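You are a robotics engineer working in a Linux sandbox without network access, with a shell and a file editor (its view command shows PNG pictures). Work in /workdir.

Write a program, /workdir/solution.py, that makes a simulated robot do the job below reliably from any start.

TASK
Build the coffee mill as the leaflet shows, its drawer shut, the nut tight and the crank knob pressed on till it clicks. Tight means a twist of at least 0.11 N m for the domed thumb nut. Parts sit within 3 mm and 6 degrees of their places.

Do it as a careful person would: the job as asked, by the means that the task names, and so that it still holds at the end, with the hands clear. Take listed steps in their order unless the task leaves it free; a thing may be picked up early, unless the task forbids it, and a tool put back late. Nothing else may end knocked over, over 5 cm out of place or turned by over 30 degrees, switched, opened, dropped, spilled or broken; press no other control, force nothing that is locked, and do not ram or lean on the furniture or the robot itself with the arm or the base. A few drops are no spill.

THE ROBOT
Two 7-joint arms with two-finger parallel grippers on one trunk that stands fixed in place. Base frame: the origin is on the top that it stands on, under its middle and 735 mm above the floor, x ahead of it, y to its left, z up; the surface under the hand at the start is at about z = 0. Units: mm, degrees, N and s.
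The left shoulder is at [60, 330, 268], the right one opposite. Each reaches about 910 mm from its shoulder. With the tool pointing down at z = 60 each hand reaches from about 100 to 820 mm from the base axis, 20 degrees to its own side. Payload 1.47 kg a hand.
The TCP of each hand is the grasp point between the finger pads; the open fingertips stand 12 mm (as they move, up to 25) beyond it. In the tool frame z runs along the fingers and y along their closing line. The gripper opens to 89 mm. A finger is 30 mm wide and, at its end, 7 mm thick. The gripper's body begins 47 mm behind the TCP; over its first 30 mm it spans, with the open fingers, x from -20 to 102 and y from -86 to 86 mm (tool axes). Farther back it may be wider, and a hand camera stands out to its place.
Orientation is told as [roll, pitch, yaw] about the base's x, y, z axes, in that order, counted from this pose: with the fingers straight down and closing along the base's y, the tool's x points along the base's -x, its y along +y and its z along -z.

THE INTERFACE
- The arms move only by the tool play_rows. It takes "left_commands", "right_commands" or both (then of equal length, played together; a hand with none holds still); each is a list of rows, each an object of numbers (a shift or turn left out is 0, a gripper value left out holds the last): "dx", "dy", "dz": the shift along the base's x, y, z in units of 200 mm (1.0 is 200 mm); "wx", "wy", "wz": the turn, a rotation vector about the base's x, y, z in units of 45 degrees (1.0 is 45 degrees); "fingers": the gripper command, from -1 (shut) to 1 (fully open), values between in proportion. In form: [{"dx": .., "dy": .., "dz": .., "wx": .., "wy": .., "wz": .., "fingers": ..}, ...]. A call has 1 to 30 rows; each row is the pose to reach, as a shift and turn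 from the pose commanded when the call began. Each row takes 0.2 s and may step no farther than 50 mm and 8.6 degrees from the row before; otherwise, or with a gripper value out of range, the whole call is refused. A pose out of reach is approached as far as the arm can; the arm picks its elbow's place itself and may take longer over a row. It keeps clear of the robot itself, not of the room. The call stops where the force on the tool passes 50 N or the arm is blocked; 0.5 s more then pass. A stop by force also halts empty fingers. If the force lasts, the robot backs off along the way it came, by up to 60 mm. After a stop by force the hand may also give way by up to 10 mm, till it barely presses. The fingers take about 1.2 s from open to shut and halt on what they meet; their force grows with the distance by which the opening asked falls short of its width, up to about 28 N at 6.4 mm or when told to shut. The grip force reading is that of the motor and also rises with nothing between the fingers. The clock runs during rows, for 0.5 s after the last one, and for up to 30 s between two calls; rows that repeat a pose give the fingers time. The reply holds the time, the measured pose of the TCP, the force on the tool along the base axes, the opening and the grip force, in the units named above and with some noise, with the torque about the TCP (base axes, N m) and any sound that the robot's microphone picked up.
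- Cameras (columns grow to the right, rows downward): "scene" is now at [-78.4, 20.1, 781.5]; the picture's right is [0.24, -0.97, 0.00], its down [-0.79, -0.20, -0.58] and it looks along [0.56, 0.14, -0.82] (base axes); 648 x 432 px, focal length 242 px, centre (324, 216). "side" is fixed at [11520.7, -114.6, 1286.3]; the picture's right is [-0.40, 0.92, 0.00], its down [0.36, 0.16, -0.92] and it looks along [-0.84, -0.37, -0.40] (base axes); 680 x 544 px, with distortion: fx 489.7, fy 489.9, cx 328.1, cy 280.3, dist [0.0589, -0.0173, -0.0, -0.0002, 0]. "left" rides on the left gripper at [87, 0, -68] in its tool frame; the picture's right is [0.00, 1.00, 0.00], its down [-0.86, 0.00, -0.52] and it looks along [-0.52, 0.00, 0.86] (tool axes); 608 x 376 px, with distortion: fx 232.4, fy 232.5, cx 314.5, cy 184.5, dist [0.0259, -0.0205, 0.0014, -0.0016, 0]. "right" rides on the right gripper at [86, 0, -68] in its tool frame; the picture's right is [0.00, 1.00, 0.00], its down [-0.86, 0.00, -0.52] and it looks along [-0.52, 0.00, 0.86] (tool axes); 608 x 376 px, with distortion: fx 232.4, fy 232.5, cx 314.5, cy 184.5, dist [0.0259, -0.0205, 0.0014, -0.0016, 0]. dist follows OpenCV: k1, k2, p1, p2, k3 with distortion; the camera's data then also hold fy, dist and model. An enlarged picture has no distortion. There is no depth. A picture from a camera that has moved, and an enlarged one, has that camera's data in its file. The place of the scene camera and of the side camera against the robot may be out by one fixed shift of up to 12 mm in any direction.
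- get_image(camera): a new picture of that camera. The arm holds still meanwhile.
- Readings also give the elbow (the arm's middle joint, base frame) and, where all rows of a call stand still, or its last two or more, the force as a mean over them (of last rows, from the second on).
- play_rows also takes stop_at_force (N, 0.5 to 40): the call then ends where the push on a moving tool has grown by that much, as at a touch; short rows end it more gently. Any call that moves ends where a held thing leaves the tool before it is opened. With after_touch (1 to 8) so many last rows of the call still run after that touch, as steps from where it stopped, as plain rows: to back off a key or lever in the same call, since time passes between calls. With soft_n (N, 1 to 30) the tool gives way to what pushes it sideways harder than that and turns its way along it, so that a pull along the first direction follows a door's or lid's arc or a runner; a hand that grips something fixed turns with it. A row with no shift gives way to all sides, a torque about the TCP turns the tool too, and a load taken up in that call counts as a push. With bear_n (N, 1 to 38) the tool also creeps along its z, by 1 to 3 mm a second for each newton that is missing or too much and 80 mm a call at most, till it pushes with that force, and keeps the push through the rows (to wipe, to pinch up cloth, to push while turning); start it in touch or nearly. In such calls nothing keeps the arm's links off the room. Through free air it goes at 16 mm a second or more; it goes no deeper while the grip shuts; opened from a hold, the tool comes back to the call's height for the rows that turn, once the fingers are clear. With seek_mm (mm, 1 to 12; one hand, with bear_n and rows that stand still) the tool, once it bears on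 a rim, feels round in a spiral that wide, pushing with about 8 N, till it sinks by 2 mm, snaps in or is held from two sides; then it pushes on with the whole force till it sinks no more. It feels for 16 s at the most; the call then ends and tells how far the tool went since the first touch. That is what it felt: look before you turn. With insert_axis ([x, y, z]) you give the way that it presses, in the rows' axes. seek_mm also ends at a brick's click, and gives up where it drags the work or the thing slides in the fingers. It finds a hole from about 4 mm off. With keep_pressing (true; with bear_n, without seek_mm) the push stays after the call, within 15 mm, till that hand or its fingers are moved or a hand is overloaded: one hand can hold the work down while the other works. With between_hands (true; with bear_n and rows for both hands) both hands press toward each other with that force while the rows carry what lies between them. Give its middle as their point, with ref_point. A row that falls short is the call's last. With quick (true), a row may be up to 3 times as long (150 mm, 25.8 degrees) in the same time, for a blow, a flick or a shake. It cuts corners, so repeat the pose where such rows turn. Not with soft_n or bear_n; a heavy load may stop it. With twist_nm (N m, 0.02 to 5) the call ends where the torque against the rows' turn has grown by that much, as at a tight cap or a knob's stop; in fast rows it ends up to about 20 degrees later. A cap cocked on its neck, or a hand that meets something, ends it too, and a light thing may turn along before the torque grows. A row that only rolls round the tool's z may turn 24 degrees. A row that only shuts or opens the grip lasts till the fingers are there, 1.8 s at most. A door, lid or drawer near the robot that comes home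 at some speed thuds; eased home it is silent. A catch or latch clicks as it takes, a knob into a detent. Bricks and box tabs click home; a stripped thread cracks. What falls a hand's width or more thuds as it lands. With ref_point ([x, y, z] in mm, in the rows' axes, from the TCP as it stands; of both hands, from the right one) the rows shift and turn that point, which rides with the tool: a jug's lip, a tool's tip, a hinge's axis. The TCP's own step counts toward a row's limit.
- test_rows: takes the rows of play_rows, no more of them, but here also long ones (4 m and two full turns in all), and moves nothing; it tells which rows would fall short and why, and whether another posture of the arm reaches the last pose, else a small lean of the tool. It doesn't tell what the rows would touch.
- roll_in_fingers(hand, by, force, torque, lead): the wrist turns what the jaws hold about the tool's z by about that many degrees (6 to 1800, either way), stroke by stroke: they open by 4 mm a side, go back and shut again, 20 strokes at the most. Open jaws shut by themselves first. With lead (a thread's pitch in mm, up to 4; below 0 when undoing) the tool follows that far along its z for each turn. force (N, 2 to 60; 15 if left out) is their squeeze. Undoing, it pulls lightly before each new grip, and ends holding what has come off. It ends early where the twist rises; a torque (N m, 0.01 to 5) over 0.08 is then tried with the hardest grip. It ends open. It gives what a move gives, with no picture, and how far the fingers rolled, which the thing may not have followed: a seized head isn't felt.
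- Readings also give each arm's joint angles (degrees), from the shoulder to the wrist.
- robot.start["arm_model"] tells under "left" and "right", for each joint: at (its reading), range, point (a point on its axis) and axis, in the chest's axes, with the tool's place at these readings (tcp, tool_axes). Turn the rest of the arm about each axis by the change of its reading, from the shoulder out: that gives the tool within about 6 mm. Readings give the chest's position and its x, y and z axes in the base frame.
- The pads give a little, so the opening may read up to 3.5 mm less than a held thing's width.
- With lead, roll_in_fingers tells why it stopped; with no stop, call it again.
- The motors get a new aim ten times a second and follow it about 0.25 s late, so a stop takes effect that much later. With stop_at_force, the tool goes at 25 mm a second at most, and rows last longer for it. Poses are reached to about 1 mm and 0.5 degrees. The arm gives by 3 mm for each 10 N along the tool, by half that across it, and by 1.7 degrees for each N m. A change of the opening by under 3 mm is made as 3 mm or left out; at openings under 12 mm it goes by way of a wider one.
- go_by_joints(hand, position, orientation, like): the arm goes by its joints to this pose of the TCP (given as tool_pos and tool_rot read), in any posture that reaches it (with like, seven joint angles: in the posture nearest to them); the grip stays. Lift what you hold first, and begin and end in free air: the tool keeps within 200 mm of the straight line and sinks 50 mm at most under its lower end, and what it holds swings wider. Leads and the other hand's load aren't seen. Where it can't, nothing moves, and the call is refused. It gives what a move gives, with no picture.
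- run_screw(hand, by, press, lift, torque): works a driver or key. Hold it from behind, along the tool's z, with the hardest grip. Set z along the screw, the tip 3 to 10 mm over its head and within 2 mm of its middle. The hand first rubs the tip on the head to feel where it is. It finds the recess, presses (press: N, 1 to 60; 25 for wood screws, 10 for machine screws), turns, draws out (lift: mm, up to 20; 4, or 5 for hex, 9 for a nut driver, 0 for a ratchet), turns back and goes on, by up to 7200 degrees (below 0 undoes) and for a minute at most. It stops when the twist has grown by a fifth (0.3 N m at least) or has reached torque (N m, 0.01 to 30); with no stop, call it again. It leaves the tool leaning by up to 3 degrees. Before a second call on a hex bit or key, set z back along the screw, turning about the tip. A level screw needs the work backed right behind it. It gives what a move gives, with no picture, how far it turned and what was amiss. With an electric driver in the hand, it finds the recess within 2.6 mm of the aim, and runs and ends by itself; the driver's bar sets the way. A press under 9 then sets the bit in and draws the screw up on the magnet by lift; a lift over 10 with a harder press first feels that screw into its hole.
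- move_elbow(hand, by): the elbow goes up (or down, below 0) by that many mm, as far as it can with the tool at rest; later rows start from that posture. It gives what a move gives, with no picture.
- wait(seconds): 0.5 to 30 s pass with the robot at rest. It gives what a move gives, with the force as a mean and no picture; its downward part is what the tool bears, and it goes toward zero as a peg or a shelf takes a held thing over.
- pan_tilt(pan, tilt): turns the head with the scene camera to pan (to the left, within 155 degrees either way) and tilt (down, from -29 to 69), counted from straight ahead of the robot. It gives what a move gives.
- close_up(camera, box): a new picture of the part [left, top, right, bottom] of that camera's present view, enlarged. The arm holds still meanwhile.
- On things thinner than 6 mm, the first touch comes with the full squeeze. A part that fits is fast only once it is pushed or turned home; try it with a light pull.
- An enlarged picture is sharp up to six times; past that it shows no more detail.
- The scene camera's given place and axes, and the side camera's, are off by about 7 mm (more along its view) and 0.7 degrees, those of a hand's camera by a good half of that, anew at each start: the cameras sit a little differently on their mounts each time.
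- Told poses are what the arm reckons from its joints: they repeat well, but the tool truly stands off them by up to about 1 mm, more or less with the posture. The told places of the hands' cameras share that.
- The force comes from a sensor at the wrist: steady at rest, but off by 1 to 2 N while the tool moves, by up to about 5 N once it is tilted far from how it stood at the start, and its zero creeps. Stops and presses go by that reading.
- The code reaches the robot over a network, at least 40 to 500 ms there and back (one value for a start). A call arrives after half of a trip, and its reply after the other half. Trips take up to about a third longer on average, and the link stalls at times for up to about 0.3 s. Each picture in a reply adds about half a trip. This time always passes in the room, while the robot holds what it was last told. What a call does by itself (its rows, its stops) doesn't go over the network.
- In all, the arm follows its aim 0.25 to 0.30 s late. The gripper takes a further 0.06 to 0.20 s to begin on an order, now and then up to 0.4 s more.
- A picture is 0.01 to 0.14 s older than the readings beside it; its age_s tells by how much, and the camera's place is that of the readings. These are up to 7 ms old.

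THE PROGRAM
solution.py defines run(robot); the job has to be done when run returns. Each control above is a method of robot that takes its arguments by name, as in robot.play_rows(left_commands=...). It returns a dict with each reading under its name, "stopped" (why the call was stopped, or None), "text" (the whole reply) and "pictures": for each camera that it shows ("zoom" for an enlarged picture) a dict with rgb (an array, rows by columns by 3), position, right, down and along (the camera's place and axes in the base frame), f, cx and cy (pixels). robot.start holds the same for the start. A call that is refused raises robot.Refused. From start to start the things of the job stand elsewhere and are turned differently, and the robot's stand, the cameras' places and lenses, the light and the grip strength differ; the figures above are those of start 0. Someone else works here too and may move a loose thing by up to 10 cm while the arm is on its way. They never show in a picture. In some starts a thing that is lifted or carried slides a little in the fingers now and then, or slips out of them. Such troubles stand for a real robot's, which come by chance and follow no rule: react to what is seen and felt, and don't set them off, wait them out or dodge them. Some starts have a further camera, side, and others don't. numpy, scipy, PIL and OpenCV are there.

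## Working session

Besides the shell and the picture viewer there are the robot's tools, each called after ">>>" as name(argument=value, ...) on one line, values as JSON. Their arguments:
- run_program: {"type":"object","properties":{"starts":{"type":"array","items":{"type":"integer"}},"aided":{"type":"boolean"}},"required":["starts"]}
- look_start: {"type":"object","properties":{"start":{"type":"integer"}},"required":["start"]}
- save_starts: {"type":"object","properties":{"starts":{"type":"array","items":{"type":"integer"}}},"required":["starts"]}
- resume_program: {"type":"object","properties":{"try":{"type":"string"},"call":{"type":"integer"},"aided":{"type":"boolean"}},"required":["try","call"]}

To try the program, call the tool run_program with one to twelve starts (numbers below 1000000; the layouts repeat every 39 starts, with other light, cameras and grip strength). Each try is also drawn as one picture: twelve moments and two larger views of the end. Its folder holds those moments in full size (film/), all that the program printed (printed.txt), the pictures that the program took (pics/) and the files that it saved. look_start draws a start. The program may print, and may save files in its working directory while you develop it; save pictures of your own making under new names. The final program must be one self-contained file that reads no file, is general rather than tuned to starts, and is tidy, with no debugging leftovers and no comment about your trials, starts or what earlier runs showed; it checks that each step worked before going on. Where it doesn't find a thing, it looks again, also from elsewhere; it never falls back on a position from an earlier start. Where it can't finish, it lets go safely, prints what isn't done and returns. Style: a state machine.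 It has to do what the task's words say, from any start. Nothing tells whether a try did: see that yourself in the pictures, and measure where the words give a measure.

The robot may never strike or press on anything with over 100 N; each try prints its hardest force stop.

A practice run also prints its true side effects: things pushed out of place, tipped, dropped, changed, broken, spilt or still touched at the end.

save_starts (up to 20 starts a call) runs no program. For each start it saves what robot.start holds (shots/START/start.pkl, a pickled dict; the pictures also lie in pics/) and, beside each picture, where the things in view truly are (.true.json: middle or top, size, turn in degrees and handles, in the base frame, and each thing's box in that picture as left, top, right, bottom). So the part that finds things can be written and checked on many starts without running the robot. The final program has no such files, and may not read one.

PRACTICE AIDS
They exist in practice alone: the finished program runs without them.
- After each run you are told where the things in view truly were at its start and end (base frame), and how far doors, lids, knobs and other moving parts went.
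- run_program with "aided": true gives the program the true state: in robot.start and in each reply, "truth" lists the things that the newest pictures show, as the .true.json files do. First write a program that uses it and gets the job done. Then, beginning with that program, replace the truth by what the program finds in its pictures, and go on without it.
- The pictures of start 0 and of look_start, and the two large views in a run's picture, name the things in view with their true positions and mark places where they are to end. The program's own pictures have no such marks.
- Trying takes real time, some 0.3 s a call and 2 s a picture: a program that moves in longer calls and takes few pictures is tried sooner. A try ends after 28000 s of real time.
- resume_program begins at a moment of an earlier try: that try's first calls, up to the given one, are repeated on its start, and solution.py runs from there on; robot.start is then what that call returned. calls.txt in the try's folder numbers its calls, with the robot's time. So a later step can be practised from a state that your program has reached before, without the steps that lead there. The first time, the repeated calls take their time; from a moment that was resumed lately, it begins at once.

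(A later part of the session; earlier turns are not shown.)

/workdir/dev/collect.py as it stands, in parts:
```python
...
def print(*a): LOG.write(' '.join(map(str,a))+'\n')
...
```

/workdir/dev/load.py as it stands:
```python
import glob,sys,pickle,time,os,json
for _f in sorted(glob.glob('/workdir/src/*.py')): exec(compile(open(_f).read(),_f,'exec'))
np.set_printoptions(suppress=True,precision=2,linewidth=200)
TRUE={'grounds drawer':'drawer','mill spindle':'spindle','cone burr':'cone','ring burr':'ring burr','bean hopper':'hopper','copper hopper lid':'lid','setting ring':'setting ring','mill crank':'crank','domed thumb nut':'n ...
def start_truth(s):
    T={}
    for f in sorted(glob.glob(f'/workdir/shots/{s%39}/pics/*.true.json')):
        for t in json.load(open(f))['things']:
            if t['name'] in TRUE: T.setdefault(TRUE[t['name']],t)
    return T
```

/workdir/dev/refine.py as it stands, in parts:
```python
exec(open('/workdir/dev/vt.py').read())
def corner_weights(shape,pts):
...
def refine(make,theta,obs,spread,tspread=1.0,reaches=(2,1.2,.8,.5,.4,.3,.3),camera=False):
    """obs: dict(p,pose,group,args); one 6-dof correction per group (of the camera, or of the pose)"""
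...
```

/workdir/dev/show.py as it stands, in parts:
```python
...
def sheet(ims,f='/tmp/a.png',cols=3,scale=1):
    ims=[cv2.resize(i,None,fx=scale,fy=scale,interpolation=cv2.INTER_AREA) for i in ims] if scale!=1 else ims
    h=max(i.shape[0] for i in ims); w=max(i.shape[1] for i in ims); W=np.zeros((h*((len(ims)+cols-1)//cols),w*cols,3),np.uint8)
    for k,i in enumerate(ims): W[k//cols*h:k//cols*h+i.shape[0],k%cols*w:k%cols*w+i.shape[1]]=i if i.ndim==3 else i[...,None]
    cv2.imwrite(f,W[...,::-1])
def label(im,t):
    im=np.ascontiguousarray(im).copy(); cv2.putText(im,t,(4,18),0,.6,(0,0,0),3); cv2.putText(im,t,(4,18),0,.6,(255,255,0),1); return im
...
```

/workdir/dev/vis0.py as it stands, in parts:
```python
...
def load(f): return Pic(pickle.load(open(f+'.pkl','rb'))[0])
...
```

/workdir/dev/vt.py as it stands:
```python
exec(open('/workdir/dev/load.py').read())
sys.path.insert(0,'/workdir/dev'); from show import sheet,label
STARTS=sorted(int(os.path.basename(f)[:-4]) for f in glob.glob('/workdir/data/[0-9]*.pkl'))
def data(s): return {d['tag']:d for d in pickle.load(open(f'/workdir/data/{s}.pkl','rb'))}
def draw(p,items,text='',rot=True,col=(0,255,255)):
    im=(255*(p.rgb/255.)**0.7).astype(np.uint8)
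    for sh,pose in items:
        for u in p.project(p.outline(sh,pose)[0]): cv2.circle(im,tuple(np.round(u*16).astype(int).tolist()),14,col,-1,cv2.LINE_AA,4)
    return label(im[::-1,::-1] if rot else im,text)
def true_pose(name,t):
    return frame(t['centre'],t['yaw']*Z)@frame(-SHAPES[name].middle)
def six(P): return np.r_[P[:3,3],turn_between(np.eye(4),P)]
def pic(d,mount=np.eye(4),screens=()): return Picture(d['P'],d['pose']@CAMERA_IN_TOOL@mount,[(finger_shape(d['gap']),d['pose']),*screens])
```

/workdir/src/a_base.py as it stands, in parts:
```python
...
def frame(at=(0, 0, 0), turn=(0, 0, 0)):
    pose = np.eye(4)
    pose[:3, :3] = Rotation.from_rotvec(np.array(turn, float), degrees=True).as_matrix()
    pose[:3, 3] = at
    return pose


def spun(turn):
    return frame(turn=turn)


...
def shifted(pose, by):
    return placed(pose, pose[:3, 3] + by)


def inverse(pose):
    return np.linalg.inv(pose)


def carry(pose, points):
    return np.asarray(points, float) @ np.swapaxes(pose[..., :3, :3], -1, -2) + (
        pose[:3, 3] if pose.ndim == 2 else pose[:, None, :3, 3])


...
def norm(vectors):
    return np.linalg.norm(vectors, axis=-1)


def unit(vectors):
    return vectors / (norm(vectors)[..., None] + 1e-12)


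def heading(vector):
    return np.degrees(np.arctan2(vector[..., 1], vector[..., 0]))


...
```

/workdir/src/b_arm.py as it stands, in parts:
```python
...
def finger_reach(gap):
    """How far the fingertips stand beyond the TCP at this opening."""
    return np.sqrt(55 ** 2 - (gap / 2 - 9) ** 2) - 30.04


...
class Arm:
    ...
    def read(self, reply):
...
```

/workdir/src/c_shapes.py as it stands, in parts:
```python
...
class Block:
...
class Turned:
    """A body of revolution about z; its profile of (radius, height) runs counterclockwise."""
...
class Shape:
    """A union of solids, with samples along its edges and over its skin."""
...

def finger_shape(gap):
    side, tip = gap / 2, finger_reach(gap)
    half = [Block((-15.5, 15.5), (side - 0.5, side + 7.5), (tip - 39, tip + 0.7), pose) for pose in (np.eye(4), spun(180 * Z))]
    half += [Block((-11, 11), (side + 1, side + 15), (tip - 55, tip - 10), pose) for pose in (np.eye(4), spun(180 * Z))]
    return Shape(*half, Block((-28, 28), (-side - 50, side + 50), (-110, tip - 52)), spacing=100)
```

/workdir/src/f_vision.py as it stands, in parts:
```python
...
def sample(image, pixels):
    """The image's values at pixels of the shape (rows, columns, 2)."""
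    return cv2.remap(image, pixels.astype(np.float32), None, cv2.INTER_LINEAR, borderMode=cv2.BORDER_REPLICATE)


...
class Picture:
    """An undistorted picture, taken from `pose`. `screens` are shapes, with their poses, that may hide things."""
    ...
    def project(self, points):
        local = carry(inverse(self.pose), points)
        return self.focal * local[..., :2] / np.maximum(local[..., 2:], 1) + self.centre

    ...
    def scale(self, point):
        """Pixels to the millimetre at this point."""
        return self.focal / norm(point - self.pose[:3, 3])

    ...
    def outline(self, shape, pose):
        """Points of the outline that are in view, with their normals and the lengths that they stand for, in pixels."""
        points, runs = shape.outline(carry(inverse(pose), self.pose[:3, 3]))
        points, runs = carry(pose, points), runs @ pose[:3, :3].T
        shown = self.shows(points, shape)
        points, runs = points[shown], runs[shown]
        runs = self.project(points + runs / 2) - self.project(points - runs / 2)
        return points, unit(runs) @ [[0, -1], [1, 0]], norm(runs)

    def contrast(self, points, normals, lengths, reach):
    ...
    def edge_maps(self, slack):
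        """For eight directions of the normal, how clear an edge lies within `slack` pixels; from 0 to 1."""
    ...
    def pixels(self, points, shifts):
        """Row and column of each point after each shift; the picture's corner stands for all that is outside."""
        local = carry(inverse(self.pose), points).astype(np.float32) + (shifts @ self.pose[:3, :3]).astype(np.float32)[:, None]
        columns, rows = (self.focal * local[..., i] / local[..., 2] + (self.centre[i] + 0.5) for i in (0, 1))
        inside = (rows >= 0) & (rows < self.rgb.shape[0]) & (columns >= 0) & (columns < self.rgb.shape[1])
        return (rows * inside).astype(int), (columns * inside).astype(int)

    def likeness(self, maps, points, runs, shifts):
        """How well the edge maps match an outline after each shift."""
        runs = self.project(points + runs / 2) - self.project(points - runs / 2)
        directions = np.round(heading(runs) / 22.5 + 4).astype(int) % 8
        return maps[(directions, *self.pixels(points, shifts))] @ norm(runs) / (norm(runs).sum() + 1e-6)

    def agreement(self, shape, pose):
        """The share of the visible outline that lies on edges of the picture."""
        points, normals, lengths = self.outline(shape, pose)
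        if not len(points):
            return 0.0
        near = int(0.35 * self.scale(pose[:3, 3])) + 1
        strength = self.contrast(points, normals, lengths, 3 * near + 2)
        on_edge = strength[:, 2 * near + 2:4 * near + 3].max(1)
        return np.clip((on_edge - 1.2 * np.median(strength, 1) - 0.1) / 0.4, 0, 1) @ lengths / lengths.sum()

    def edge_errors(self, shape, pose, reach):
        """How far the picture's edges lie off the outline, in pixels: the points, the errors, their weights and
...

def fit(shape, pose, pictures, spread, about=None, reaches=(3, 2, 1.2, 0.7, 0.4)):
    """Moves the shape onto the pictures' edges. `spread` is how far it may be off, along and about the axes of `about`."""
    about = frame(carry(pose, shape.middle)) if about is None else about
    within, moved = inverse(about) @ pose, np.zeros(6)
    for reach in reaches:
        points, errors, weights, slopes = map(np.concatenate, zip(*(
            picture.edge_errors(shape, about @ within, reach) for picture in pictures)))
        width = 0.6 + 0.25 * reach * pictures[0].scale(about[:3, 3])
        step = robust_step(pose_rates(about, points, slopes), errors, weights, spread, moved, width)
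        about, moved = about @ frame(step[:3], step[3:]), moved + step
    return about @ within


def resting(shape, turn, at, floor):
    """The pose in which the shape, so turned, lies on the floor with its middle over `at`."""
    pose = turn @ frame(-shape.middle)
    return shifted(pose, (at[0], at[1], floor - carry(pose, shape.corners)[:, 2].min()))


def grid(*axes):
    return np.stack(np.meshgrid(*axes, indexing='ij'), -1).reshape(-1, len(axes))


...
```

```bash
cd /workdir; cat > dev/t12.py <<'E'
exec(open('/workdir/dev/refine.py').read())
th,MM=pickle.load(open('/workdir/data/fing.pkl','rb')); print(start_truth(1)['case'])
def make(t): return [Block((-t[0],t[0]),(-t[1],t[2]),(t[3],98)),Turned([(t[4],98),(t[4]+.02,98),(t[4]+.02,98.02),(t[4],98.02)])]
for gz in (0,-1.5,-3):
    obs=[]
    for s,m in MM.items():
        D={d['tag']:d for d in pickle.load(open(f'/workdir/data/f{s}.pkl','rb'))}
        T=start_truth(s); c0=frame(T['case']['centre'][:2]+[9],T['case']['yaw']*Z); m=inverse(CAMERA_IN_TOOL)@frame(gz*Z)@CAMERA_IN_TOOL@m
        obs+=[dict(p=pic(D['cal%d'%i],m),pose=c0,group=s) for i in range(4)]
    t,M=refine(make,[60,58,58,90,20.7],obs,(3,3,3,.05,.05,1),reaches=(3,2,2,1.2,.8,.5,.5)); print(gz,t,np.mean(list(M.values()),0),np.std(list(M.values()),0),np.mean([o['res'] for o in obs]))
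    if gz==-1.5: sheet([draw(o['p'],[(Shape(*make(t)),o['pose'])],str(o['group'])) for o in obs[:4]+obs[5:7]])
E
python3 dev/t12.py
```

```text
{'name': 'inlaid mill case', 'centre': [555.0, 152.0, 58.0], 'size': [124.0, 118.0, 98.0], 'yaw': 180.0, 'tilt': 0, 'foot_top_z': [9.0, 107.0], 'box': [110, 180, 216, 263]}
0 [59.61 57.65 57.6  90.47 20.44] [ 0.29 -0.91 -1.85 -0.03 -0.01 -0.06] [0.84 0.39 0.85 0.03 0.07 0.11] 0.2776159359167716
-1.5 [59.81 57.86 57.77 90.42 20.53] [ 0.26 -1.   -1.   -0.02  0.   -0.04] [0.8  0.37 0.85 0.03 0.07 0.11] 0.22089546388758746
-3 [60.01 58.05 57.97 90.38 20.6 ] [ 0.23 -1.11 -0.14 -0.01  0.01 -0.04] [0.76 0.36 0.85 0.03 0.06 0.11] 0.21615818570994141
```

View /tmp/a.png

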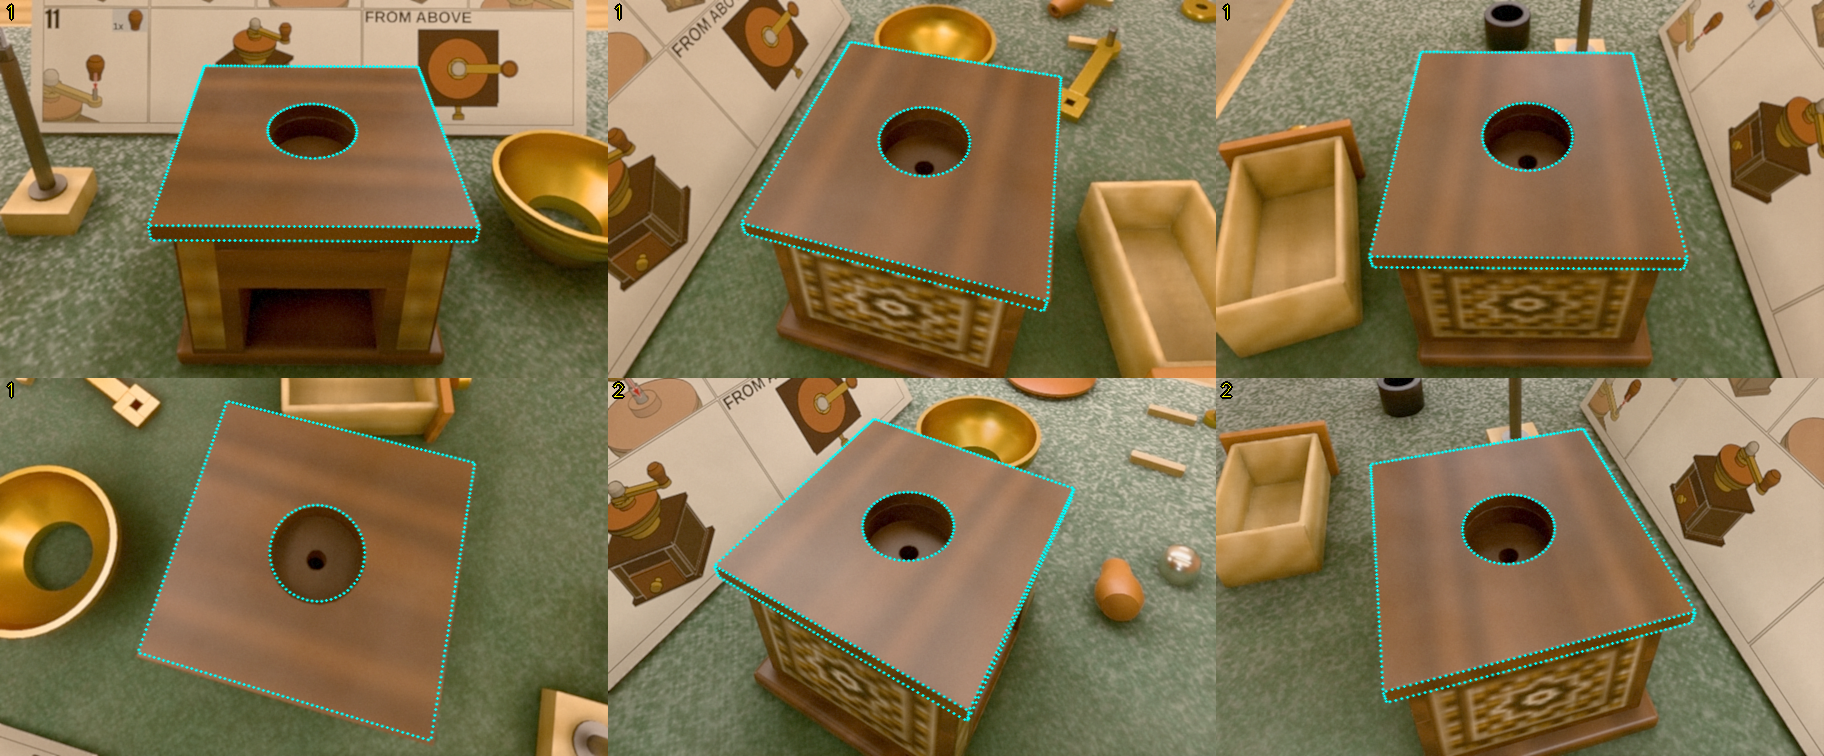

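```bash
cd /workdir; python3 - <<'E'
f='src/c_shapes.py'; s=open(f).read()
a=s.index('def finger_shape')
s=s[:a]+'''def fingertips(gap, grow=0.0):
    """The solids of the two fingertips, as the camera sees them."""
    sizes = ((14.7, 0, 2.1, 2.3), (15.6, 2.1, 7.1, 2.55), (7.3, 7.1, 14.1, 11.4))
    return [Block((-half - grow, half + grow), (gap / 2 + inner - grow / 2, gap / 2 + outer + grow),
                  (finger_reach(gap) - 39, finger_reach(gap) - short + grow), spun(turn * Z))
            for half, inner, outer, short in sizes for turn in (0, 180)]


def gripper_screen(gap):
    body = Block((-20, 20), (-gap / 2 - 50, gap / 2 + 50), (-110, finger_reach(gap) - 50))
    return Shape(*fingertips(gap, 0.8), body, spacing=100)
'''
open(f,'w').write(s)
f='src/f_vision.py'; s=open(f).read()
s=s.replace('''def resting(''','''def seek(picture, shape, poses, shifts, spread, about=None):
    """The pose that fits best, sought at all shifts from each of the poses, and its agreement with the picture."""
    maps, found = picture.edge_maps(0.9 * picture.scale(poses[0][:3, 3])), []
    for pose in poses:
        points, runs = picture.outline(shape, pose)
        if len(points):
            every = slice(None, None, len(points) // 150 + 1)
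            match = picture.likeness(maps, points[every], runs[every], shifts)
            found.append((match.max(), shifted(pose, shifts[match.argmax()])))
    fits = [fit(shape, pose, picture, spread, about) for _, pose in sorted(found, key=lambda entry: -entry[0])[:2]]
    return max([(pose, picture.agreement(shape, pose)) for pose in fits] or [(poses[0], 0.0)], key=lambda entry: entry[1])


def resting(''')
s=s.replace('''        """Points of the outline that are in view, with their normals and the lengths that they stand for, in pixels."""
''','''        """The samples of the outline that are in view, and the edges' runs there."""
''').replace('''        points, runs = points[shown], runs[shown]
        runs = self.project(points + runs / 2) - self.project(points - runs / 2)
        return points, unit(runs) @ [[0, -1], [1, 0]], norm(runs)
''','''        return points[shown], runs[shown]

    def normals(self, points, runs):
        """The normals of these runs in the picture, and their lengths in pixels."""
        runs = self.project(points + runs / 2) - self.project(points - runs / 2)
        return unit(runs) @ [[0, -1], [1, 0]], norm(runs)
''').replace('''        runs = self.project(points + runs / 2) - self.project(points - runs / 2)
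        directions = np.round(heading(runs) / 22.5 + 4).astype(int) % 8
        return maps[(directions, *self.pixels(points, shifts))] @ norm(runs) / (norm(runs).sum() + 1e-6)''','''        normals, lengths = self.normals(points, runs)
        directions = np.round(heading(normals) / 22.5).astype(int) % 8
        return maps[(directions, *self.pixels(points, shifts))] @ lengths / (lengths.sum() + 1e-6)''')
s=s.replace('''        points, normals, lengths = self.outline(shape, pose)
''','''        points, runs = self.outline(shape, pose)
        normals, lengths = self.normals(points, runs)
''')
s=s.replace('''def fit(shape, pose, pictures, spread, about=None, reaches=(3, 2, 1.2, 0.7, 0.4)):
    """Moves the shape onto the pictures' edges.''','''def fit(shape, pose, picture, spread, about=None, reaches=(2, 1.5, 1, 0.6, 0.4)):
    """Moves the shape onto the picture's edges.''').replace('''        points, errors, weights, slopes = map(np.concatenate, zip(*(
            picture.edge_errors(shape, about @ within, reach) for picture in pictures)))
        width = 0.6 + 0.25 * reach * pictures[0].scale(about[:3, 3])''','''        points, errors, weights, slopes = picture.edge_errors(shape, about @ within, reach)
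        width = 0.6 + 0.25 * reach * picture.scale(pose[:3, 3])''')
open(f,'w').write(s)
f='dev/vt.py'; s=open(f).read().replace('finger_shape','gripper_screen'); open(f,'w').write(s)
E
cat > dev/t13.py <<'E'
exec(open('/workdir/dev/refine.py').read())
th,MM=pickle.load(open('/workdir/data/fing.pkl','rb')); ref={}
for s,m in MM.items():
    D={d['tag']:d for d in pickle.load(open(f'/workdir/data/f{s}.pkl','rb'))}
    C0=frame(-3*Z)@CAMERA_IN_TOOL@m; o=[]; ref[s]=C0
    for t in ('f0_40','f3_40','f0_70','f3_70'):
        d=D[t]; p=Picture(d['P'],CAMERA_IN_TOOL); t0=time.time()
        shifts=grid(np.arange(-11,11.1,1.2),np.arange(-11,11.1,1.2),np.arange(-18,18.1,1.5))@CAMERA_IN_TOOL[:3,:3].T
        P,a=seek(p,Shape(*fingertips(d['gap'])),[np.eye(4)],shifts,(5,5,5,.4,.4,.4),CAMERA_IN_TOOL); C=inverse(P)@CAMERA_IN_TOOL
        E=C@inverse(C0); o.append('%.2f %s'%(a,np.round(np.r_[carry(E,(0,0,25))-(0,0,25),six(E)[3:]],1)))
    print(s,*o,round(time.time()-t0,1))
pickle.dump(ref,open('/workdir/data/cams.pkl','wb'))
E
python3 dev/t13.py
```

```text
1 0.75 [-0.1 -0.  -0.2  0.  -0.4 -0.1] 0.85 [-0.   0.  -0.3  0.  -0.4 -0. ] 0.73 [-0.2 -0.1 -0.   0.  -0.3 -0. ] 0.79 [-0.2  0.  -0.1 -0.  -0.4 -0. ] 0.7
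2 0.80 [ 0.2  0.  -0.   0.   0.3  0. ] 0.83 [-0.1 -0.   0.2  0.   0.2  0. ] 0.76 [ 0.2  0.  -0.1  0.   0.2  0. ] 0.83 [ 0.1 -0.  -0.2 -0.   0.  -0. ] 0.7
27 0.84 [ 0.1  0.  -0.1 -0.   0.1 -0. ] 0.84 [-0.2  0.   0.2  0.   0.2 -0. ] 0.77 [ 0.1  0.  -0.2  0.  -0.1  0. ] 0.84 [-0.2  0.   0.   0.  -0.   0.1] 0.7
19 0.77 [-0.  -0.  -0.1  0.  -0.3 -0. ] 0.85 [-0.1  0.  -0.  -0.  -0.2  0. ] 0.68 [ 0.  -0.  -0.1  0.  -0.2  0. ] 0.78 [-0.1 -0.  -0.1  0.  -0.1  0. ] 0.7
6 0.85 [ 0.2  0.  -0.3  0.   0.1  0. ] 0.89 [ 0.1 -0.  -0.2  0.   0.1 -0. ] 0.79 [-0.1  0.  -0.1  0.  -0.2  0. ] 0.88 [-0.2 -0.  -0.1  0.  -0.2  0.1] 0.7
30 0.83 [ 0.1  0.  -0.2  0.  -0.2 -0. ] 0.90 [-0.1 -0.  -0.1  0.  -0.3 -0. ] 0.76 [ 0.1  0.  -0.1  0.  -0.   0. ] 0.84 [-0.1 -0.  -0.1  0.1 -0.1  0.1] 0.7
8 0.84 [ 0.2 -0.  -0.4  0.  -0.2  0. ] 0.88 [ 0.1  0.  -0.3  0.  -0.2  0. ] 0.78 [-0.1 -0.  -0.1 -0.  -0.3  0. ] 0.81 [-0.2 -0.  -0.1  0.  -0.2  0. ] 0.7
36 0.83 [ 0.1  0.  -0.  -0.1  0.3  0. ] 0.91 [-0.1  0.   0.1  0.   0.1  0. ] 0.82 [ 0.1  0.  -0.1 -0.   0.3  0. ] 0.90 [ 0.   0.  -0.1 -0.   0.1  0.1] 0.8
```

```bash
cd /workdir; cat > dev/t14.py <<'E'
exec(open('/workdir/dev/refine.py').read())
CAM=pickle.load(open('/workdir/data/cams.pkl','rb')); ims=[]
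for s in (1,2,27,6,8,36):
    D=data(s); T=start_truth(s); board=frame(T['board']['centre'][:2]+[9],T['board']['yaw']*Z); d=D['survey2']; p=Picture(d['P'],d['pose']@CAM[s])
    G=carry(board,grid(np.arange(160,360,.5),np.arange(-200,-70,.5),[8])); im=sample(p.rgb,p.project(G).reshape(400,260,2)).astype(np.uint8)
    im[::40]=im[::40]//2; im[:,::40]=im[:,::40]//2; ims.append(label(im,str(s)))
sheet(ims,cols=6,scale=1.15); print(T['board'],T['easel'])
E
python3 dev/t14.py
```

```text
{'name': 'coffee mill board', 'centre': [545.0, -108.0, 14.0], 'size': [780.0, 560.0, 27.0], 'yaw': 0.0, 'tilt': 0, 'foot_top_z': [0.0, 27.0], 'box': [34, -19, 411, 301]} {'name': 'coffee mill leaflet', 'centre': [545.0, 63.0, 142.0], 'size': [420.0, 193.0, 265.0], 'yaw': 0.0, 'tilt': 0, 'foot_top_z': [9.0, 274.0], 'box': [279, 108, 414, 379]}
```

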